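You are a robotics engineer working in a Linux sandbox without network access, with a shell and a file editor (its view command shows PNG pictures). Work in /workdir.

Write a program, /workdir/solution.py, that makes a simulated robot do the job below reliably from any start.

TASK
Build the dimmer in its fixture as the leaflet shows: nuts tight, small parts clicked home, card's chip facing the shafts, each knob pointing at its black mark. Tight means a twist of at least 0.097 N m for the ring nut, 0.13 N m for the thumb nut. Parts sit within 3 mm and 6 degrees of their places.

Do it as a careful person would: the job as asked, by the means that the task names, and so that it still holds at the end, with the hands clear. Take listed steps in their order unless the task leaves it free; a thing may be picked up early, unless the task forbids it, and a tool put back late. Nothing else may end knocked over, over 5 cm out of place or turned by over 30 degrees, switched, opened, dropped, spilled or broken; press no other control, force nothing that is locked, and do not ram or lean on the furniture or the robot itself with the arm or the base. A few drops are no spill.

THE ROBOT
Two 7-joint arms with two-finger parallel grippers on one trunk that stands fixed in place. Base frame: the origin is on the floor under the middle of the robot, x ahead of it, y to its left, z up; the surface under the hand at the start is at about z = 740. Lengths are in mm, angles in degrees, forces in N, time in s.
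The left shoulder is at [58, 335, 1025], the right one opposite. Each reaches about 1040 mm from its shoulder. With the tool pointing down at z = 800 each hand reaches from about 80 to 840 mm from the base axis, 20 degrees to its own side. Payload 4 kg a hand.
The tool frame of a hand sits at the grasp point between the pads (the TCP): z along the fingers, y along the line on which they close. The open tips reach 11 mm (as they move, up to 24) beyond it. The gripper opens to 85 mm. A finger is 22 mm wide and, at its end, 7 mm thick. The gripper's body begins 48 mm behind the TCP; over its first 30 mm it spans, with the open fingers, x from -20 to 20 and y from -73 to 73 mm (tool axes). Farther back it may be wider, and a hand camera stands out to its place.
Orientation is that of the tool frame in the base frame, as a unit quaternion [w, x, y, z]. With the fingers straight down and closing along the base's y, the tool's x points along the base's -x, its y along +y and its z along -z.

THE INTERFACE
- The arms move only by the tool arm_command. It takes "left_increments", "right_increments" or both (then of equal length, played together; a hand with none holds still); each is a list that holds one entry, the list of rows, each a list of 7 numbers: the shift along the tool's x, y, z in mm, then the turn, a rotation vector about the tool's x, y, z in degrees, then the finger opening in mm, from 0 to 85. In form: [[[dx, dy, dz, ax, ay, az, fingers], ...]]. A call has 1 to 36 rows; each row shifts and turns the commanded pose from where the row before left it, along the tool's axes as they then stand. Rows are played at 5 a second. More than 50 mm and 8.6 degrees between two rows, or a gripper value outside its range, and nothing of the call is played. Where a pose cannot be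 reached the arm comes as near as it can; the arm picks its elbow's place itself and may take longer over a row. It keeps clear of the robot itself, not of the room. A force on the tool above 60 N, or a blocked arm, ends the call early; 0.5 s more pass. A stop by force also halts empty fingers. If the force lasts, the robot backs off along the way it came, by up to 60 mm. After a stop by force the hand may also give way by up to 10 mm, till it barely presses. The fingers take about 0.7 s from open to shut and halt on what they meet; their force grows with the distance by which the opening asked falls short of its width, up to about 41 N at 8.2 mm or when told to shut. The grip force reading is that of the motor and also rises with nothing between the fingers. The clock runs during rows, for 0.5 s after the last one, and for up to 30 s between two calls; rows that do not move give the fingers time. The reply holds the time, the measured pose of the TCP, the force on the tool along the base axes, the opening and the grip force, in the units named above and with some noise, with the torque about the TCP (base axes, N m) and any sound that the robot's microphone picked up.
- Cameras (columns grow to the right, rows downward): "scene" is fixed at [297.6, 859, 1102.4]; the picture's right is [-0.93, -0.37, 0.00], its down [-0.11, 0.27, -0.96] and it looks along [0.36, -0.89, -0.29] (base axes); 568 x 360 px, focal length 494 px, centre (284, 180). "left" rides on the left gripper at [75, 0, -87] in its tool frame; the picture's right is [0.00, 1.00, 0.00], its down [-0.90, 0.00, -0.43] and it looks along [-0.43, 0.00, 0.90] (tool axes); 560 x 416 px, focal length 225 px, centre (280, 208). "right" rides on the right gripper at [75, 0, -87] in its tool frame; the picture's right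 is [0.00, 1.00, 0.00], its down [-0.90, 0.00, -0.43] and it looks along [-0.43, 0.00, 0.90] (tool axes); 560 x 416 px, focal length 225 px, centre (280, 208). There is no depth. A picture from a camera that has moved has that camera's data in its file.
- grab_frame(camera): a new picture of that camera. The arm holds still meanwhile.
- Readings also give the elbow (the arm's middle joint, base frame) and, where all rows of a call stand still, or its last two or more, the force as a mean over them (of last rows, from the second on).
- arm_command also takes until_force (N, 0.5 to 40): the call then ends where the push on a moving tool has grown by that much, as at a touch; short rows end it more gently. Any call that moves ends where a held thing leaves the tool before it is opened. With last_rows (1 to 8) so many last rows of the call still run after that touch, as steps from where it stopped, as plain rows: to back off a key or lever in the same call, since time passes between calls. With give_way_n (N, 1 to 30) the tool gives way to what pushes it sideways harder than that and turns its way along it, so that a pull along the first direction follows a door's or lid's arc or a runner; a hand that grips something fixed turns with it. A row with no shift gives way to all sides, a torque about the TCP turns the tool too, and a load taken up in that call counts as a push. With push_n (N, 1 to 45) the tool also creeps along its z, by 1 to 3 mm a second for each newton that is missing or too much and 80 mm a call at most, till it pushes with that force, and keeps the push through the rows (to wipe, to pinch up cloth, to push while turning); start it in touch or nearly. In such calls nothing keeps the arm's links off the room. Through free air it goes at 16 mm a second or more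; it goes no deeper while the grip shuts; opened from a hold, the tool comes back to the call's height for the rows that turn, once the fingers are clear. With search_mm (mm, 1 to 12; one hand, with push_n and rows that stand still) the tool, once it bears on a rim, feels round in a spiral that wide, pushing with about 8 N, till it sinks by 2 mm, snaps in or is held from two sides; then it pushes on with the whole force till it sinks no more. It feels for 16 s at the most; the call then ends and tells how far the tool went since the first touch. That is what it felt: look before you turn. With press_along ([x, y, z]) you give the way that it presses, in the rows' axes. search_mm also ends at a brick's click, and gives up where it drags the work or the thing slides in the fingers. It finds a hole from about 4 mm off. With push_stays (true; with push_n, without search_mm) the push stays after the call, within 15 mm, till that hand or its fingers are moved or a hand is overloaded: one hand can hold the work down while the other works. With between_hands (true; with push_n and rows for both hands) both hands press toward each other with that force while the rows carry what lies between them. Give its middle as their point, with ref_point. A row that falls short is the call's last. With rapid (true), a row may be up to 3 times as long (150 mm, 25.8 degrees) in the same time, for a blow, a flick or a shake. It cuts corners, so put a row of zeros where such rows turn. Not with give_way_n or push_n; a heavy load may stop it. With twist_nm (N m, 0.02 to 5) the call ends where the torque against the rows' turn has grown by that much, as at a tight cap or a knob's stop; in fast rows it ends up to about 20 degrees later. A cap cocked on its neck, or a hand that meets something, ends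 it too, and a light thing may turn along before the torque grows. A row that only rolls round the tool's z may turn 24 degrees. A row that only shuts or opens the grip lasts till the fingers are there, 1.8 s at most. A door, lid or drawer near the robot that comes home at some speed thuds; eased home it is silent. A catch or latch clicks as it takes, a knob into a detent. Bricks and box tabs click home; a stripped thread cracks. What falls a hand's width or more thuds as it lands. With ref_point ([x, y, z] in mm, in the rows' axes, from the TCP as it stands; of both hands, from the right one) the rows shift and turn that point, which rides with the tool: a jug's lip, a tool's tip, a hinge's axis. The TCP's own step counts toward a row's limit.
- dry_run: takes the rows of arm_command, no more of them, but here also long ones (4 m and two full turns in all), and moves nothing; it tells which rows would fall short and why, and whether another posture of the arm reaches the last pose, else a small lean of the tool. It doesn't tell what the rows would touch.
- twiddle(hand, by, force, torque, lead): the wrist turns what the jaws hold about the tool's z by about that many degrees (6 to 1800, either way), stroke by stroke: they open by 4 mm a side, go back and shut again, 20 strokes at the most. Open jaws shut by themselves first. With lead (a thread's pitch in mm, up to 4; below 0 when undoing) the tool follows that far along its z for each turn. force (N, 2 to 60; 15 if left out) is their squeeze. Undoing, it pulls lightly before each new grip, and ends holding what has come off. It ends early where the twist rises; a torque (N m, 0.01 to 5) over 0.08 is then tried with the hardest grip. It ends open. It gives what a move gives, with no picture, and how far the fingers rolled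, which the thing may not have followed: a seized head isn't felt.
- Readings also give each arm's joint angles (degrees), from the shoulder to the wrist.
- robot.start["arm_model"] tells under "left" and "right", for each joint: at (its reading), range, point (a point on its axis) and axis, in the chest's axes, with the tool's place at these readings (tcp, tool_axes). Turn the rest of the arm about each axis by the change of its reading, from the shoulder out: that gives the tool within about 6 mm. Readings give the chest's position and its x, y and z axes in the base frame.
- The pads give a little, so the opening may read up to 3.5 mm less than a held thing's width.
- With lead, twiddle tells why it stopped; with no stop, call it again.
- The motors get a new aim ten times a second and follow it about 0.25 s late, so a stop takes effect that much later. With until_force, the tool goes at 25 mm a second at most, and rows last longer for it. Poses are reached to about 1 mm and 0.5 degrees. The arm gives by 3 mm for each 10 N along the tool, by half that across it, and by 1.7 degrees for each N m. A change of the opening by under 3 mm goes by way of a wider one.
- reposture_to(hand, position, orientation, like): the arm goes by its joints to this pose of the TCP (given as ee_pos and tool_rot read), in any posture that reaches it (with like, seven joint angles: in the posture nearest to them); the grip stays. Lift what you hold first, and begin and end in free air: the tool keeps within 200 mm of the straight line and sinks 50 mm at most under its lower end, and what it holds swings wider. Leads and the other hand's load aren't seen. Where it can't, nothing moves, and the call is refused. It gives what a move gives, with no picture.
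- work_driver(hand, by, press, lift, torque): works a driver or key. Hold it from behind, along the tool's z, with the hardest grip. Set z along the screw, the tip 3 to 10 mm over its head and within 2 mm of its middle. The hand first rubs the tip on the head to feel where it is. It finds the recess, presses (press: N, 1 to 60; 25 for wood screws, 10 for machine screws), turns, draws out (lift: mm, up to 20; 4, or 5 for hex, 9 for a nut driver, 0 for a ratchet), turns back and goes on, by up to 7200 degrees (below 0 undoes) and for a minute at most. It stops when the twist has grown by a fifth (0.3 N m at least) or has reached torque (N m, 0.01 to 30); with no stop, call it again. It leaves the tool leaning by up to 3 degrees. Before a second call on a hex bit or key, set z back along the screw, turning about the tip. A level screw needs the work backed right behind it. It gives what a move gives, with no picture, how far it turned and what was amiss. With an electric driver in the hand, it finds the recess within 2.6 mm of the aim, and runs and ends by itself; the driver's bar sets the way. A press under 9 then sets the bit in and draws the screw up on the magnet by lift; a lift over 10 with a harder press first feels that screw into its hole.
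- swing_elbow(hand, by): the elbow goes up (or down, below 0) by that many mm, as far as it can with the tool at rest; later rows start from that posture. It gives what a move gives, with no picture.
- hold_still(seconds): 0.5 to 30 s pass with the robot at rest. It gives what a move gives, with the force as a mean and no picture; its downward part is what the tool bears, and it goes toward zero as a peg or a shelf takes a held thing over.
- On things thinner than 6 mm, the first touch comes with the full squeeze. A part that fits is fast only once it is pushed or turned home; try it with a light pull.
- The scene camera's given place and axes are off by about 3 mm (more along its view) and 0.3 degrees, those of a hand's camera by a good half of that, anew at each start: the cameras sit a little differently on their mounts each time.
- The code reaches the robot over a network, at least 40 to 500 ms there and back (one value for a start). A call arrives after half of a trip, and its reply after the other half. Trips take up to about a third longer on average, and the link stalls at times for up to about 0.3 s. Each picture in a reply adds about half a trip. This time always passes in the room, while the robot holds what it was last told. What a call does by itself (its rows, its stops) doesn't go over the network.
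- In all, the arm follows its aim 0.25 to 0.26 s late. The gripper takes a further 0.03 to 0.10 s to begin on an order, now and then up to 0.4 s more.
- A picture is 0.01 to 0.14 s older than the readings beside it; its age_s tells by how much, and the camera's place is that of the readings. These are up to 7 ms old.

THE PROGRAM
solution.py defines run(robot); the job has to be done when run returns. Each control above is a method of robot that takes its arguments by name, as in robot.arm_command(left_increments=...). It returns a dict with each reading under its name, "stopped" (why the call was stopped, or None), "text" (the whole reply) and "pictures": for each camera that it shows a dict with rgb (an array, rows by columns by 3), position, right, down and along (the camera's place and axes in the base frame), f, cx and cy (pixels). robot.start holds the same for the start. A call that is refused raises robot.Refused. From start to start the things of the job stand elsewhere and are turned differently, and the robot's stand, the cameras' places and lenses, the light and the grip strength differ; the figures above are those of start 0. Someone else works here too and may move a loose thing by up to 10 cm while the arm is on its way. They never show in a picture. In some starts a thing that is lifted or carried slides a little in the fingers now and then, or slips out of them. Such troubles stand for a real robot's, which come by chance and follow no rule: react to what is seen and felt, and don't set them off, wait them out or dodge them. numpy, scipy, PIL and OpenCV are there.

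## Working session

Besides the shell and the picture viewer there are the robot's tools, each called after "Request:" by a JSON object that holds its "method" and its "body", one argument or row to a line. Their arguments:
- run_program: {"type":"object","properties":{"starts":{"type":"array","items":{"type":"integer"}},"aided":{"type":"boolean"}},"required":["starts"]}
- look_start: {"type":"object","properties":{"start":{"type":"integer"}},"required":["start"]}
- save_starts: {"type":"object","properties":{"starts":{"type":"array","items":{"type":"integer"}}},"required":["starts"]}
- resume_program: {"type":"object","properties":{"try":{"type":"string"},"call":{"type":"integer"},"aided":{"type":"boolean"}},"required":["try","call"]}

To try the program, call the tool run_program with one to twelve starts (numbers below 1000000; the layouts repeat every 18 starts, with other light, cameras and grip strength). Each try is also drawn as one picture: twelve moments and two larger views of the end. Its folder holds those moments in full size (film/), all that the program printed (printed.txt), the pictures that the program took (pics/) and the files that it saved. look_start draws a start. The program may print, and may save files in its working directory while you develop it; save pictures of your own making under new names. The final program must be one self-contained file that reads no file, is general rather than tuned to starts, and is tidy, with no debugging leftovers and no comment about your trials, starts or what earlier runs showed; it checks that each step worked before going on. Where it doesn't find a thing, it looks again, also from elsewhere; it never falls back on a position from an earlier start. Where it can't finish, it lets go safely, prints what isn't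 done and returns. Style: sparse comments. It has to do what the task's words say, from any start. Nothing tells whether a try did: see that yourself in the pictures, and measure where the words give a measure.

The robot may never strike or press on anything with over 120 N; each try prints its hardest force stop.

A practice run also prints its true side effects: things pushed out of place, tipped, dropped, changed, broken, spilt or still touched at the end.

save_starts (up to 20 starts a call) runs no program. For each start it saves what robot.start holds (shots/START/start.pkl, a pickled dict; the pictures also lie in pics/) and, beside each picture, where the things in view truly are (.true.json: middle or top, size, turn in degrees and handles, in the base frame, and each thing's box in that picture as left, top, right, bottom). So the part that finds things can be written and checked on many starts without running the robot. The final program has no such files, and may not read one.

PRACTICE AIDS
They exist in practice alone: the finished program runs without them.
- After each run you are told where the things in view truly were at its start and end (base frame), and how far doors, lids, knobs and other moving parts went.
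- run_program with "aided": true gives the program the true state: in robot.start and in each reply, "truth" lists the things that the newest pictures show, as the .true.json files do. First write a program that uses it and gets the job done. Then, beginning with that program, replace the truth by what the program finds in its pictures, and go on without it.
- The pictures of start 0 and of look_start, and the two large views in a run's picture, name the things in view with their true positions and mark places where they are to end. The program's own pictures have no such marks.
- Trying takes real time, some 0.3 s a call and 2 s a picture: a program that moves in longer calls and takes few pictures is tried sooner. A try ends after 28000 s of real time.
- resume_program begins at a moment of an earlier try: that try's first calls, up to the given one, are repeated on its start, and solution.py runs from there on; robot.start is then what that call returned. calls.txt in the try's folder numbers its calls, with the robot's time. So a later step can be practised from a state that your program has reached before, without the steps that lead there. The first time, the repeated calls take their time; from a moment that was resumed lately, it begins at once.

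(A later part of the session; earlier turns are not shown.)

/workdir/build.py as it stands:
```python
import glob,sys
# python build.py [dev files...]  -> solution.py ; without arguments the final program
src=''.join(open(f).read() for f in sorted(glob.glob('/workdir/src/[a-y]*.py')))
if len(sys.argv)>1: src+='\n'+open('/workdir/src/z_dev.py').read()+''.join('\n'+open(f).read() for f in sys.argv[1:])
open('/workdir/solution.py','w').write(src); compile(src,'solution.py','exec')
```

Request:
{"method": "run_program", "body": {
  "starts": [0,1,2,3,4,5,6,7,8,9,11,12],
  "aided": true
}}

```text
start 0: the program ran to its end; ended at 263 s after 118 calls; force stops 0; side effects: none; picture: runs/024_start0/film.png
truly, at the start (base frame, mm): dimmer board middle [781.0, 231.0, 764.0], turned 49.0 degrees; dimmer cover middle [766.0, -4.0, 755.0], turned 91.0 degrees; blue relay middle [829.0, -111.0, 749.0], turned 87.0 degrees; red driver card middle [664.0, -235.0, 753.0], turned -90.0 degrees; ceramic fuse middle [664.0, -325.0, 755.0], turned -90.0 degrees; ring nut middle [669.0, 379.0, 744.0], turned -116.0 degrees; red knob middle [565.0, 186.0, 749.0], turned -22.0 degrees; red lamp lens middle [605.0, -415.0, 749.0], turned -179.0 degrees; ring nut middle [525.0, 273.0, 744.0], turned -61.0 degrees; yellow knob middle [848.0, 357.0, 749.0], turned 140.0 degrees; yellow lamp lens middle [535.0, 22.0, 749.0], turned -60.0 degrees; ring nut middle [510.0, 131.0, 744.0], turned -62.0 degrees; green knob middle [666.0, 192.0, 749.0], turned 24.0 degrees; green lamp lens middle [631.0, 128.0, 755.0], turned 157.0 degrees; ring nut middle [509.0, 62.0, 744.0], turned -36.0 degrees; blue knob middle [610.0, 200.0, 749.0], turned 20.0 degrees
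truly, at the end (base frame, mm): dimmer board middle [639.0, -10.0, 784.0], turned -90.0 degrees; dimmer cover middle [766.0, -4.0, 755.0], turned 91.0 degrees; blue relay middle [744.0, -109.0, 779.0], turned 88.0 degrees; red driver card middle [651.0, -10.0, 771.0], turned -90.0 degrees; ring nut middle [669.0, 379.0, 744.0], turned -116.0 degrees; red knob middle [565.0, 186.0, 749.0], turned -22.0 degrees; red lamp lens middle [605.0, -415.0, 749.0], turned -179.0 degrees; ring nut middle [525.0, 273.0, 744.0], turned -61.0 degrees; yellow knob middle [848.0, 357.0, 749.0], turned 140.0 degrees; yellow lamp lens middle [535.0, 22.0, 749.0], turned -60.0 degrees; ring nut middle [510.0, 131.0, 744.0], turned -62.0 degrees; green knob middle [666.0, 192.0, 749.0], turned 24.0 degrees; green lamp lens middle [631.0, 128.0, 755.0], turned 157.0 degrees; ring nut middle [509.0, 62.0, 744.0], turned -36.0 degrees; blue knob middle [610.0, 200.0, 749.0], turned 20.0 degrees; blue lamp lens middle [487.0, -304.0, 749.0], turned 173.0 degrees

start 1: the program ran to its end; ended at 223 s after 98 calls; force stops 0; side effects: none; picture: runs/024_start1/film.png
truly, at the start (base frame, mm): dimmer board middle [786.0, 139.0, 764.0], turned 6.0 degrees; dimmer cover middle [784.0, -100.0, 755.0], turned 54.0 degrees; blue relay middle [801.0, -315.0, 749.0], turned -5.0 degrees; red driver card middle [664.0, -235.0, 753.0], turned -90.0 degrees; ceramic fuse middle [665.0, -325.0, 755.0], turned -90.0 degrees; ring nut middle [634.0, 344.0, 744.0], turned 133.0 degrees; red knob middle [747.0, 209.0, 749.0], turned -99.0 degrees; red lamp lens middle [531.0, -22.0, 749.0], turned 157.0 degrees; ring nut middle [486.0, 202.0, 744.0], turned -97.0 degrees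; yellow knob middle [604.0, 303.0, 749.0], turned -22.0 degrees; yellow lamp lens middle [519.0, 40.0, 749.0], turned -8.0 degrees; ring nut middle [627.0, 239.0, 744.0], turned -142.0 degrees; green knob middle [676.0, 218.0, 749.0], turned 32.0 degrees; green lamp lens middle [488.0, 59.0, 749.0], turned 145.0 degrees; ring nut middle [597.0, 194.0, 744.0], turned -171.0 degrees; blue knob middle [671.0, 290.0, 749.0], turned -105.0 degrees
truly, at the end (base frame, mm): dimmer board middle [640.0, -10.0, 784.0], turned -90.0 degrees; dimmer cover middle [795.0, -160.0, 755.0], turned 56.0 degrees; blue relay middle [801.0, -315.0, 749.0], turned -5.0 degrees; ring nut middle [634.0, 344.0, 744.0], turned 133.0 degrees; red knob middle [747.0, 209.0, 749.0], turned -99.0 degrees; yellow knob middle [604.0, 303.0, 749.0], turned -22.0 degrees; ring nut middle [627.0, 239.0, 744.0], turned -142.0 degrees; green knob middle [676.0, 218.0, 749.0], turned 32.0 degrees; ring nut middle [597.0, 194.0, 744.0], turned -171.0 degrees; blue knob middle [671.0, 290.0, 749.0], turned -105.0 degrees; blue lamp lens middle [512.0, -218.0, 749.0], turned 86.0 degrees; lead box middle [565.0, -525.0, 760.0], turned -2.0 degrees; blue lid middle [655.0, 535.0, 757.0], turned -90.0 degrees; potentiometer box middle [555.0, -620.0, 765.0], turned 3.0 degrees; nut box middle [715.0, -530.0, 756.0], turned 4.0 degrees; knob box middle [710.0, -620.0, 762.0], turned -5.0 degrees

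start 2: the program ran to its end; ended at 220 s after 95 calls; force stops 0; side effects: none; picture: runs/024_start2/film.png
truly, at the start (base frame, mm): dimmer board middle [721.0, 240.0, 764.0], turned -69.0 degrees; dimmer cover middle [770.0, -68.0, 755.0], turned -72.0 degrees; blue relay middle [469.0, 78.0, 749.0], turned 60.0 degrees; red driver card middle [664.0, -285.0, 753.0], turned -90.0 degrees; ceramic fuse middle [664.0, -375.0, 755.0], turned -90.0 degrees; ring nut middle [556.0, 279.0, 744.0], turned -37.0 degrees; red knob middle [521.0, 168.0, 749.0], turned 63.0 degrees; red lamp lens middle [879.0, -299.0, 749.0], turned 102.0 degrees; ring nut middle [584.0, 119.0, 744.0], turned -164.0 degrees; yellow knob middle [614.0, 311.0, 749.0], turned 148.0 degrees; yellow lamp lens middle [775.0, -315.0, 749.0], turned -156.0 degrees; ring nut middle [550.0, 113.0, 744.0], turned -87.0 degrees; green knob middle [726.0, 87.0, 749.0], turned 167.0 degrees; green lamp lens middle [520.0, -142.0, 749.0], turned -105.0 degrees; ring nut middle [507.0, 103.0, 744.0], turned -82.0 degrees; blue knob middle [575.0, 199.0, 749.0], turned -164.0 degrees
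truly, at the end (base frame, mm): dimmer board middle [640.0, -60.0, 784.0], turned -90.0 degrees; dimmer cover middle [770.0, -68.0, 755.0], turned -72.0 degrees; blue relay middle [469.0, 78.0, 749.0], turned 60.0 degrees; red driver card middle [652.0, -60.0, 771.0], turned -90.0 degrees; ring nut middle [556.0, 279.0, 744.0], turned -37.0 degrees; red knob middle [521.0, 168.0, 749.0], turned 63.0 degrees; ring nut middle [584.0, 119.0, 744.0], turned -164.0 degrees; yellow knob middle [614.0, 311.0, 749.0], turned 148.0 degrees; ring nut middle [550.0, 113.0, 744.0], turned -87.0 degrees; green knob middle [726.0, 87.0, 749.0], turned 167.0 degrees; green lamp lens middle [520.0, -142.0, 749.0], turned -105.0 degrees; ring nut middle [507.0, 103.0, 744.0], turned -82.0 degrees; blue knob middle [575.0, 199.0, 749.0], turned -164.0 degrees; thumb nut middle [507.0, 277.0, 746.0], turned 127.0 degrees; thumb nut middle [527.0, 49.0, 746.0], turned 85.0 degrees; lead box middle [565.0, -575.0, 760.0], turned -2.0 degrees

start 3: the program ran to its end; ended at 305 s after 146 calls; force stops 0; side effects: none; picture: runs/024_start3/film.png
truly, at the start (base frame, mm): dimmer board middle [879.0, 247.0, 764.0], turned -35.0 degrees; dimmer cover middle [898.0, -93.0, 755.0], turned -73.0 degrees; blue relay middle [647.0, -53.0, 749.0], turned 161.0 degrees; red driver card middle [764.0, -235.0, 753.0], turned -90.0 degrees; ceramic fuse middle [764.0, -325.0, 755.0], turned -90.0 degrees; ring nut middle [726.0, 282.0, 744.0], turned 6.0 degrees; red knob middle [671.0, 180.0, 749.0], turned 99.0 degrees; red lamp lens middle [598.0, -399.0, 749.0], turned 0.0 degrees; ring nut middle [710.0, 344.0, 744.0], turned -112.0 degrees; yellow knob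 middle [784.0, 346.0, 749.0], turned -24.0 degrees; yellow lamp lens middle [578.0, -343.0, 749.0], turned -117.0 degrees; ring nut middle [682.0, 231.0, 744.0], turned -88.0 degrees; green knob middle [666.0, 4.0, 749.0], turned 134.0 degrees; green lamp lens middle [634.0, 76.0, 749.0], turned 168.0 degrees; ring nut middle [584.0, 109.0, 744.0], turned -89.0 degrees; blue knob middle [643.0, 268.0, 749.0], turned -96.0 degrees
truly, at the end (base frame, mm): dimmer board middle [739.0, -10.0, 784.0], turned -90.0 degrees; dimmer cover middle [898.0, -93.0, 755.0], turned -73.0 degrees; blue relay middle [647.0, -53.0, 749.0], turned 161.0 degrees; red driver card middle [754.0, -10.0, 768.0], turned -90.0 degrees; ceramic fuse middle [775.0, -171.0, 743.0], turned -130.0 degrees; ring nut middle [726.0, 282.0, 744.0], turned 6.0 degrees; red knob middle [671.0, 180.0, 749.0], turned 99.0 degrees; red lamp lens middle [598.0, -399.0, 749.0], turned 0.0 degrees; ring nut middle [710.0, 344.0, 744.0], turned -112.0 degrees; yellow knob middle [784.0, 346.0, 749.0], turned -24.0 degrees; yellow lamp lens middle [578.0, -343.0, 749.0], turned -117.0 degrees; ring nut middle [682.0, 231.0, 744.0], turned -88.0 degrees; green knob middle [666.0, 4.0, 749.0], turned 134.0 degrees; ring nut middle [584.0, 109.0, 744.0], turned -89.0 degrees; blue knob middle [643.0, 268.0, 749.0], turned -96.0 degrees; blue lamp lens middle [658.0, -360.0, 749.0], turned 103.0 degrees

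start 4: the program ran to its end; ended at 220 s after 101 calls; force stops 0; side effects: none; picture: runs/024_start4/film.png
truly, at the start (base frame, mm): dimmer board middle [850.0, 329.0, 764.0], turned -124.0 degrees; dimmer cover middle [803.0, -161.0, 755.0], turned -80.0 degrees; blue relay middle [583.0, -134.0, 749.0], turned 86.0 degrees; red driver card middle [714.0, -235.0, 753.0], turned -90.0 degrees; ceramic fuse middle [714.0, -325.0, 755.0], turned -90.0 degrees; ring nut middle [562.0, 273.0, 744.0], turned 34.0 degrees; red knob middle [812.0, 159.0, 749.0], turned -128.0 degrees; red lamp lens middle [621.0, -190.0, 749.0], turned -50.0 degrees; ring nut middle [557.0, 222.0, 744.0], turned 101.0 degrees; yellow knob middle [690.0, 338.0, 749.0], turned -156.0 degrees; yellow lamp lens middle [605.0, 24.0, 749.0], turned 74.0 degrees; ring nut middle [529.0, 114.0, 744.0], turned 22.0 degrees; green knob middle [736.0, 185.0, 749.0], turned 19.0 degrees; green lamp lens middle [582.0, -50.0, 749.0], turned -16.0 degrees; ring nut middle [689.0, 222.0, 744.0], turned -75.0 degrees; blue knob middle [714.0, 265.0, 749.0], turned -108.0 degrees
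truly, at the end (base frame, mm): dimmer board middle [691.0, -10.0, 784.0], turned -90.0 degrees; dimmer cover middle [803.0, -161.0, 755.0], turned -80.0 degrees; blue relay middle [583.0, -134.0, 749.0], turned 86.0 degrees; ring nut middle [562.0, 273.0, 744.0], turned 34.0 degrees; red knob middle [812.0, 159.0, 749.0], turned -128.0 degrees; red lamp lens middle [621.0, -190.0, 749.0], turned -50.0 degrees; ring nut middle [557.0, 222.0, 744.0], turned 101.0 degrees; yellow knob middle [690.0, 338.0, 749.0], turned -156.0 degrees; yellow lamp lens middle [605.0, 24.0, 749.0], turned 74.0 degrees; ring nut middle [529.0, 114.0, 744.0], turned 22.0 degrees; green knob middle [736.0, 185.0, 749.0], turned 19.0 degrees; green lamp lens middle [582.0, -50.0, 749.0], turned -16.0 degrees; ring nut middle [689.0, 222.0, 744.0], turned -75.0 degrees; blue knob middle [714.0, 265.0, 749.0], turned -108.0 degrees; blue lamp lens middle [560.0, -210.0, 749.0], turned -13.0 degrees; thumb nut middle [599.0, 161.0, 746.0], turned -103.0 degrees

start 5: the program ran to its end; ended at 278 s after 120 calls; force stops 0; side effects: none; picture: runs/024_start5/film.png
truly, at the start (base frame, mm): dimmer board middle [832.0, 239.0, 764.0], turned 86.0 degrees; dimmer cover middle [825.0, 18.0, 755.0], turned -122.0 degrees; blue relay middle [560.0, -76.0, 749.0], turned 85.0 degrees; red driver card middle [714.0, -235.0, 753.0], turned -90.0 degrees; ceramic fuse middle [715.0, -325.0, 755.0], turned -90.0 degrees; ring nut middle [569.0, 338.0, 744.0], turned -82.0 degrees; red knob middle [724.0, 232.0, 749.0], turned -160.0 degrees; red lamp lens middle [611.0, -47.0, 749.0], turned 84.0 degrees; ring nut middle [635.0, 336.0, 744.0], turned 156.0 degrees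; yellow knob middle [687.0, 335.0, 749.0], turned -168.0 degrees; yellow lamp lens middle [874.0, -147.0, 749.0], turned -44.0 degrees; ring nut middle [521.0, 109.0, 744.0], turned -157.0 degrees; green knob middle [587.0, 94.0, 749.0], turned 135.0 degrees; green lamp lens middle [626.0, 74.0, 749.0], turned -8.0 degrees; ring nut middle [588.0, 42.0, 744.0], turned 46.0 degrees; blue knob middle [627.0, 182.0, 749.0], turned -86.0 degrees
truly, at the end (base frame, mm): dimmer board middle [690.0, -11.0, 784.0], turned -90.0 degrees; dimmer cover middle [825.0, 18.0, 755.0], turned -122.0 degrees; blue relay middle [704.0, 29.0, 771.0], turned 90.0 degrees; red driver card middle [702.0, -11.0, 771.0], turned -90.0 degrees; ceramic fuse middle [756.0, -76.0, 743.0], turned 148.0 degrees; red knob middle [724.0, 232.0, 749.0], turned -160.0 degrees; yellow knob middle [687.0, 335.0, 749.0], turned -168.0 degrees; green knob middle [587.0, 94.0, 749.0], turned 135.0 degrees; blue knob middle [627.0, 182.0, 749.0], turned -86.0 degrees; blue lamp lens middle [738.0, -436.0, 749.0], turned -88.0 degrees; thumb nut middle [559.0, 258.0, 746.0], turned -57.0 degrees; thumb nut middle [570.0, 156.0, 746.0], turned -100.0 degrees; lead box middle [615.0, -525.0, 760.0], turned -2.0 degrees; blue lid middle [705.0, 535.0, 757.0], turned -90.0 degrees; potentiometer box middle [605.0, -620.0, 765.0], turned 3.0 degrees; nut box middle [765.0, -530.0, 756.0], turned 4.0 degrees

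start 6: the program ran to its end; ended at 307 s after 119 calls; force stops 0; side effects: none; picture: runs/024_start6/film.png
truly, at the start (base frame, mm): dimmer board middle [839.0, 82.0, 764.0], turned -57.0 degrees; dimmer cover middle [816.0, -150.0, 755.0], turned 83.0 degrees; blue relay middle [612.0, -238.0, 749.0], turned 59.0 degrees; red driver card middle [714.0, -285.0, 753.0], turned -90.0 degrees; ring nut middle [537.0, 151.0, 744.0], turned -79.0 degrees; red knob middle [616.0, 182.0, 749.0], turned -56.0 degrees; red lamp lens middle [575.0, -80.0, 749.0], turned 165.0 degrees; ring nut middle [725.0, 250.0, 744.0], turned -123.0 degrees; yellow knob middle [761.0, 303.0, 749.0], turned 142.0 degrees; ring nut middle [732.0, 211.0, 744.0], turned -115.0 degrees; green knob middle [691.0, 143.0, 749.0], turned -154.0 degrees; green lamp lens middle [571.0, -285.0, 749.0], turned 45.0 degrees; ring nut middle [586.0, 14.0, 744.0], turned 160.0 degrees; blue knob middle [739.0, 133.0, 749.0], turned 1.0 degrees; blue lamp lens middle [610.0, -316.0, 749.0], turned -144.0 degrees; thumb nut middle [556.0, 274.0, 746.0], turned 14.0 degrees
truly, at the end (base frame, mm): dimmer board middle [690.0, -60.0, 784.0], turned -90.0 degrees; dimmer cover middle [816.0, -150.0, 755.0], turned 83.0 degrees; blue relay middle [703.0, -20.0, 771.0], turned 90.0 degrees; red driver card middle [698.0, -211.0, 744.0], turned -26.0 degrees; ceramic fuse middle [702.0, -102.0, 773.0], turned -90.0 degrees; red knob middle [616.0, 182.0, 749.0], turned -56.0 degrees; ring nut middle [725.0, 250.0, 744.0], turned -123.0 degrees; yellow knob middle [761.0, 303.0, 749.0], turned 142.0 degrees; ring nut middle [732.0, 211.0, 744.0], turned -115.0 degrees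; green knob middle [691.0, 143.0, 749.0], turned -154.0 degrees; green lamp lens middle [571.0, -285.0, 749.0], turned 45.0 degrees; ring nut middle [586.0, 14.0, 744.0], turned 160.0 degrees; blue knob middle [739.0, 133.0, 749.0], turned 1.0 degrees; blue lamp lens middle [610.0, -316.0, 749.0], turned -144.0 degrees; thumb nut middle [556.0, 274.0, 746.0], turned 14.0 degrees; thumb nut middle [584.0, 77.0, 746.0], turned -58.0 degrees

start 7: the program ran to its end; ended at 212 s after 97 calls; force stops 0; side effects: none; picture: runs/024_start7/film.png
truly, at the start (base frame, mm): dimmer board middle [811.0, 154.0, 764.0], turned -46.0 degrees; dimmer cover middle [772.0, -162.0, 755.0], turned -89.0 degrees; blue relay middle [553.0, -69.0, 749.0], turned 37.0 degrees; red driver card middle [664.0, -185.0, 753.0], turned -90.0 degrees; ceramic fuse middle [664.0, -275.0, 755.0], turned -90.0 degrees; ring nut middle [608.0, 364.0, 744.0], turned 42.0 degrees; red knob middle [676.0, 282.0, 749.0], turned -54.0 degrees; red lamp lens middle [530.0, -252.0, 749.0], turned -13.0 degrees; ring nut middle [474.0, 223.0, 744.0], turned -116.0 degrees; yellow knob middle [751.0, 361.0, 749.0], turned 32.0 degrees; ring nut middle [592.0, 300.0, 744.0], turned -56.0 degrees; green knob middle [675.0, 219.0, 749.0], turned -70.0 degrees; green lamp lens middle [492.0, -186.0, 749.0], turned -179.0 degrees; ring nut middle [575.0, 228.0, 744.0], turned 119.0 degrees; blue knob middle [779.0, 290.0, 749.0], turned -128.0 degrees; blue lamp lens middle [556.0, -202.0, 749.0], turned -134.0 degrees
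truly, at the end (base frame, mm): dimmer board middle [640.0, 39.0, 784.0], turned -90.0 degrees; dimmer cover middle [772.0, -162.0, 755.0], turned -89.0 degrees; blue relay middle [553.0, -69.0, 749.0], turned 37.0 degrees; ring nut middle [608.0, 364.0, 744.0], turned 42.0 degrees; red knob middle [676.0, 282.0, 749.0], turned -54.0 degrees; red lamp lens middle [530.0, -252.0, 749.0], turned -13.0 degrees; ring nut middle [474.0, 223.0, 744.0], turned -116.0 degrees; yellow knob middle [751.0, 361.0, 749.0], turned 32.0 degrees; ring nut middle [592.0, 300.0, 744.0], turned -56.0 degrees; green knob middle [675.0, 219.0, 749.0], turned -70.0 degrees; green lamp lens middle [492.0, -186.0, 749.0], turned -179.0 degrees; ring nut middle [575.0, 228.0, 744.0], turned 119.0 degrees; blue knob middle [779.0, 290.0, 749.0], turned -128.0 degrees; blue lamp lens middle [556.0, -202.0, 749.0], turned -134.0 degrees; thumb nut middle [496.0, 319.0, 746.0], turned -53.0 degrees; thumb nut middle [534.0, 199.0, 746.0], turned -115.0 degrees

start 8: the program ran to its end; ended at 242 s after 94 calls; force stops 0; side effects: none; picture: runs/024_start8/film.png
truly, at the start (base frame, mm): dimmer board middle [822.0, 297.0, 764.0], turned -100.0 degrees; dimmer cover middle [797.0, 49.0, 755.0], turned -86.0 degrees; blue relay middle [488.0, 36.0, 749.0], turned 67.0 degrees; red driver card middle [664.0, -185.0, 753.0], turned -90.0 degrees; ceramic fuse middle [664.0, -275.0, 755.0], turned -90.0 degrees; ring nut middle [505.0, 317.0, 744.0], turned -129.0 degrees; red knob middle [723.0, 274.0, 749.0], turned 113.0 degrees; red lamp lens middle [545.0, -107.0, 749.0], turned -14.0 degrees; ring nut middle [653.0, 254.0, 744.0], turned -101.0 degrees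; yellow knob middle [677.0, 384.0, 749.0], turned -26.0 degrees; yellow lamp lens middle [563.0, 2.0, 749.0], turned 30.0 degrees; ring nut middle [580.0, 255.0, 744.0], turned -78.0 degrees; green knob middle [724.0, 155.0, 749.0], turned -167.0 degrees; green lamp lens middle [498.0, -61.0, 749.0], turned 91.0 degrees; ring nut middle [492.0, 124.0, 744.0], turned -142.0 degrees; blue knob middle [743.0, 363.0, 749.0], turned -131.0 degrees
truly, at the end (base frame, mm): dimmer board middle [640.0, 40.0, 784.0], turned -90.0 degrees; dimmer cover middle [797.0, 49.0, 755.0], turned -86.0 degrees; blue relay middle [488.0, 36.0, 749.0], turned 67.0 degrees; red driver card middle [652.0, 40.0, 771.0], turned -91.0 degrees; ring nut middle [505.0, 317.0, 744.0], turned -129.0 degrees; red knob middle [723.0, 274.0, 749.0], turned 113.0 degrees; red lamp lens middle [545.0, -107.0, 749.0], turned -14.0 degrees; ring nut middle [653.0, 254.0, 744.0], turned -101.0 degrees; yellow knob middle [677.0, 384.0, 749.0], turned -26.0 degrees; yellow lamp lens middle [563.0, 2.0, 749.0], turned 30.0 degrees; ring nut middle [580.0, 255.0, 744.0], turned -78.0 degrees; green knob middle [724.0, 155.0, 749.0], turned -167.0 degrees; green lamp lens middle [498.0, -61.0, 749.0], turned 91.0 degrees; ring nut middle [492.0, 124.0, 744.0], turned -142.0 degrees; blue knob middle [743.0, 363.0, 749.0], turned -131.0 degrees; blue lamp lens middle [556.0, -36.0, 749.0], turned -65.0 degrees

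start 9: the program ran to its end; ended at 213 s after 96 calls; force stops 0; side effects: none; picture: runs/024_start9/film.png
truly, at the start (base frame, mm): dimmer board middle [784.0, 286.0, 764.0], turned 37.0 degrees; dimmer cover middle [756.0, 56.0, 755.0], turned -72.0 degrees; blue relay middle [427.0, -27.0, 749.0], turned 80.0 degrees; red driver card middle [614.0, -235.0, 753.0], turned -90.0 degrees; ceramic fuse middle [614.0, -325.0, 755.0], turned -90.0 degrees; ring nut middle [482.0, 321.0, 744.0], turned 43.0 degrees; red knob middle [622.0, 185.0, 749.0], turned 19.0 degrees; red lamp lens middle [575.0, -322.0, 753.0], turned 65.0 degrees; ring nut middle [538.0, 208.0, 744.0], turned -118.0 degrees; yellow knob middle [664.0, 329.0, 749.0], turned -83.0 degrees; yellow lamp lens middle [673.0, -159.0, 749.0], turned 107.0 degrees; ring nut middle [556.0, 302.0, 744.0], turned -167.0 degrees; green knob middle [560.0, 162.0, 749.0], turned -154.0 degrees; green lamp lens middle [460.0, 6.0, 749.0], turned -56.0 degrees; ring nut middle [512.0, 145.0, 744.0], turned -34.0 degrees; blue knob middle [498.0, 252.0, 749.0], turned -107.0 degrees
truly, at the end (base frame, mm): dimmer board middle [589.0, -9.0, 784.0], turned -90.0 degrees; dimmer cover middle [756.0, 56.0, 755.0], turned -72.0 degrees; red driver card middle [601.0, -9.0, 771.0], turned -91.0 degrees; ring nut middle [482.0, 321.0, 744.0], turned 43.0 degrees; red knob middle [622.0, 185.0, 749.0], turned 19.0 degrees; red lamp lens middle [575.0, -322.0, 753.0], turned 65.0 degrees; ring nut middle [538.0, 208.0, 744.0], turned -118.0 degrees; yellow knob middle [664.0, 329.0, 749.0], turned -83.0 degrees; ring nut middle [556.0, 302.0, 744.0], turned -167.0 degrees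; green knob middle [560.0, 162.0, 749.0], turned -154.0 degrees; ring nut middle [512.0, 145.0, 744.0], turned -34.0 degrees; blue knob middle [498.0, 252.0, 749.0], turned -107.0 degrees; thumb nut middle [428.0, 302.0, 746.0], turned 13.0 degrees; thumb nut middle [583.0, 242.0, 746.0], turned 154.0 degrees; lead box middle [515.0, -525.0, 760.0], turned -2.0 degrees; blue lid middle [605.0, 535.0, 757.0], turned -90.0 degrees

start 11: the program ran to its end; ended at 310 s after 133 calls; force stops 0; side effects: none; picture: runs/024_start11/film.png
truly, at the start (base frame, mm): dimmer board middle [829.0, 248.0, 764.0], turned -81.0 degrees; dimmer cover middle [836.0, 18.0, 755.0], turned -99.0 degrees; blue relay middle [843.0, -165.0, 749.0], turned -30.0 degrees; red driver card middle [714.0, -185.0, 753.0], turned -90.0 degrees; ceramic fuse middle [714.0, -275.0, 755.0], turned -90.0 degrees; ring nut middle [632.0, 396.0, 744.0], turned 105.0 degrees; red knob middle [657.0, 236.0, 749.0], turned -36.0 degrees; red lamp lens middle [896.0, -202.0, 749.0], turned 64.0 degrees; ring nut middle [543.0, 272.0, 744.0], turned 62.0 degrees; yellow knob middle [742.0, 293.0, 749.0], turned -49.0 degrees; yellow lamp lens middle [543.0, -78.0, 749.0], turned -89.0 degrees; ring nut middle [573.0, 201.0, 744.0], turned 20.0 degrees; green knob middle [753.0, 242.0, 749.0], turned 51.0 degrees; green lamp lens middle [570.0, 169.0, 749.0], turned 86.0 degrees; ring nut middle [560.0, 135.0, 744.0], turned -121.0 degrees; blue knob middle [625.0, 282.0, 749.0], turned 105.0 degrees
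truly, at the end (base frame, mm): dimmer board middle [691.0, 40.0, 784.0], turned -90.0 degrees; dimmer cover middle [836.0, 18.0, 755.0], turned -99.0 degrees; blue relay middle [704.0, 80.0, 771.0], turned -90.0 degrees; red driver card middle [703.0, 40.0, 771.0], turned -90.0 degrees; ceramic fuse middle [707.0, -120.0, 746.0], turned 90.0 degrees; red knob middle [657.0, 236.0, 749.0], turned -36.0 degrees; red lamp lens middle [896.0, -202.0, 749.0], turned 64.0 degrees; ring nut middle [543.0, 272.0, 744.0], turned 62.0 degrees; yellow knob middle [742.0, 293.0, 749.0], turned -49.0 degrees; yellow lamp lens middle [543.0, -78.0, 749.0], turned -89.0 degrees; ring nut middle [573.0, 201.0, 744.0], turned 20.0 degrees; green knob middle [753.0, 242.0, 749.0], turned 51.0 degrees; green lamp lens middle [570.0, 169.0, 749.0], turned 86.0 degrees; ring nut middle [560.0, 135.0, 744.0], turned -121.0 degrees; blue knob middle [625.0, 282.0, 749.0], turned 105.0 degrees; blue lamp lens middle [619.0, -123.0, 749.0], turned 117.0 degrees

start 12: the program ran to its end; ended at 254 s after 100 calls; force stops 0; side effects: none; picture: runs/024_start12/film.png
truly, at the start (base frame, mm): dimmer board middle [742.0, 259.0, 764.0], turned -90.0 degrees; dimmer cover middle [725.0, -58.0, 755.0], turned -105.0 degrees; blue relay middle [466.0, -266.0, 749.0], turned -36.0 degrees; red driver card middle [614.0, -185.0, 753.0], turned -90.0 degrees; ceramic fuse middle [614.0, -275.0, 755.0], turned -90.0 degrees; ring nut middle [594.0, 382.0, 744.0], turned -144.0 degrees; red knob middle [656.0, 254.0, 749.0], turned 162.0 degrees; red lamp lens middle [519.0, -282.0, 749.0], turned 134.0 degrees; ring nut middle [597.0, 274.0, 744.0], turned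 -61.0 degrees; yellow knob middle [731.0, 398.0, 749.0], turned 144.0 degrees; yellow lamp lens middle [673.0, -232.0, 749.0], turned -4.0 degrees; ring nut middle [568.0, 325.0, 744.0], turned -76.0 degrees; green knob middle [751.0, 117.0, 749.0], turned -156.0 degrees; green lamp lens middle [516.0, 121.0, 749.0], turned 127.0 degrees; ring nut middle [445.0, 123.0, 744.0], turned 101.0 degrees; blue knob middle [641.0, 338.0, 749.0], turned -132.0 degrees
truly, at the end (base frame, mm): dimmer board middle [590.0, 40.0, 784.0], turned -90.0 degrees; dimmer cover middle [725.0, -58.0, 755.0], turned -105.0 degrees; blue relay middle [466.0, -266.0, 749.0], turned -36.0 degrees; red driver card middle [616.0, -186.0, 752.0], turned -90.0 degrees; ceramic fuse middle [595.0, -34.0, 765.0], turned -81.0 degrees; ring nut middle [594.0, 382.0, 744.0], turned -144.0 degrees; red knob middle [656.0, 254.0, 749.0], turned 162.0 degrees; red lamp lens middle [519.0, -282.0, 749.0], turned 134.0 degrees; ring nut middle [597.0, 274.0, 744.0], turned -61.0 degrees; yellow knob middle [731.0, 398.0, 749.0], turned 144.0 degrees; ring nut middle [568.0, 325.0, 744.0], turned -76.0 degrees; green knob middle [751.0, 117.0, 749.0], turned -156.0 degrees; ring nut middle [445.0, 123.0, 744.0], turned 101.0 degrees; blue knob middle [641.0, 338.0, 749.0], turned -132.0 degrees; thumb nut middle [428.0, 228.0, 746.0], turned 160.0 degrees; thumb nut middle [460.0, 269.0, 746.0], turned -143.0 degrees
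```

```bash
cd /workdir && python build.py; for s in 0 1 2 3 4 5 6 7 8 9 11 12; do echo -n "$s: "; grep -h -E "^>> (LOST|TRUTH|CRASH|cal right)" runs/024_start$s/out.txt | sed -E -e "s/>> cal right True \[ *([-0-9]+)\.[0-9]* +([-0-9]+).*/F \1 \2/" -e "s/>> LOST (\w+) \[ *([-0-9]+)\.[0-9]* +([-0-9]+).*/| \1 lost \2 \3/" -e "s/>> TRUTH.*centre': (\[[^]]*\]).*'yaw': ([-0-9]+).*'tilt': ([0-9]+).*/\1 y\2 t\3/" -e 's/\.0//g' | tr '\n' ' '; echo; done
```

```text
0: F 639 -9 | relay lost 693 -109 [744, -109, 779] y88 t0 | fuse lost 655 -114 [656, -180, 746] y86 t167 
1: F 640 -9 | card lost 660 -170 [653, -141, 750] y-76 t94 | fuse lost 655 -115 [681, -175, 743] y-126 t27 
2: F 640 -60 | fuse lost 657 -165 [655, -204, 749] y-90 t9 
3: F 740 -10 | fuse lost 754 -116 [775, -171, 743] y-130 t146 
4: F 690 -10 | card lost 712 -171 [697, -178, 742] y-1 t90 | fuse lost 707 -116 [716, -183, 746] y84 t54 
5: F 689 -9 | fuse lost 702 -51 [756, -76, 743] y148 t45 
6: F 689 -60 | card lost 709 -199 [698, -211, 744] y-26 t103 | fuse lost 702 -101 [702, -102, 773] y-90 t14 
7: F 640 39 | card lost 660 -120 [644, -94, 748] y-2 t90 | fuse lost 655 -66 [688, -130, 743] y-155 t157 
8: F 640 41 | fuse lost 654 -63 [650, -133, 746] y77 t168 
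9: F 590 -10 | fuse lost 607 -114 [605, -180, 746] y82 t166 
11: F 690 39 | fuse lost 704 -33 [707, -120, 746] y90 t166 
12: F 590 40 | card lost 615 -184 [616, -186, 752] y-90 t69 | fuse lost 603 -1 [595, -34, 765] y-81 t153 
```

```bash
cd /workdir && ls && wc -l src/*.py
```

```text
build.py
d1.py
dev.py
e1.py
e2.py
e3.py
e4.py
e5.py
e60.py
e61.py
e62.py
e63.py
e64.py
e65.py
e66.py
ed.py
g1.pkl
g1.py
g2.py
geo.py
lg.sh
lib.py
lint.py
m18.py
m19.py
m20.py
m21.py
m22.py
m23.py
m24.py
mont.py
old_collect.py
out.txt
p1.py
p2.py
p3.py
p4.py
pics
pm.py
quick.py
raw.sh
rp.py
runs
shots
skip.py
sl.py
solution.py
src
src_v16
src_v19
src_v20
src_v21
src_v22
st.sh
start0
survey.py
t1.py
t10.py
t11.py
t12.py
t13.py
t14.py
t15.py
t16.py
t17.py
t2.py
t20.py
t21.py
t22.py
t23.py
t24.py
t25.py
t26.py
t27.py
t28.py
t3.py
t30.py
t31.py
t32.py
t33.py
t34.py
t35.py
t36.py
t37.py
t38.py
t39.py
t4.py
t40.py
t41.py
t42.py
t43.py
t44.py
t45.py
t46.py
t47.py
t48.py
t49.py
t5.py
t50.py
t51.py
t52.py
t53.py
t54.py
t55.py
t6.py
t60.py
t61.py
t62.py
t63.py
t64.py
t65.py
t66.py
t7.py
t8.py
t9.py
truth.py
tw.py
v
  274 src/a_core.py
  181 src/b_shapes.py
  227 src/c_vision.py
  249 src/d_plan.py
  303 src/e_find.py
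  722 src/f_job.py
   31 src/z_dev.py
 1987 total
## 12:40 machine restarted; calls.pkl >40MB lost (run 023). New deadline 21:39
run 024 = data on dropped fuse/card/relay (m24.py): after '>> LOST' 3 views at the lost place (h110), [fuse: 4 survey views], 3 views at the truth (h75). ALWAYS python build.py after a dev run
```

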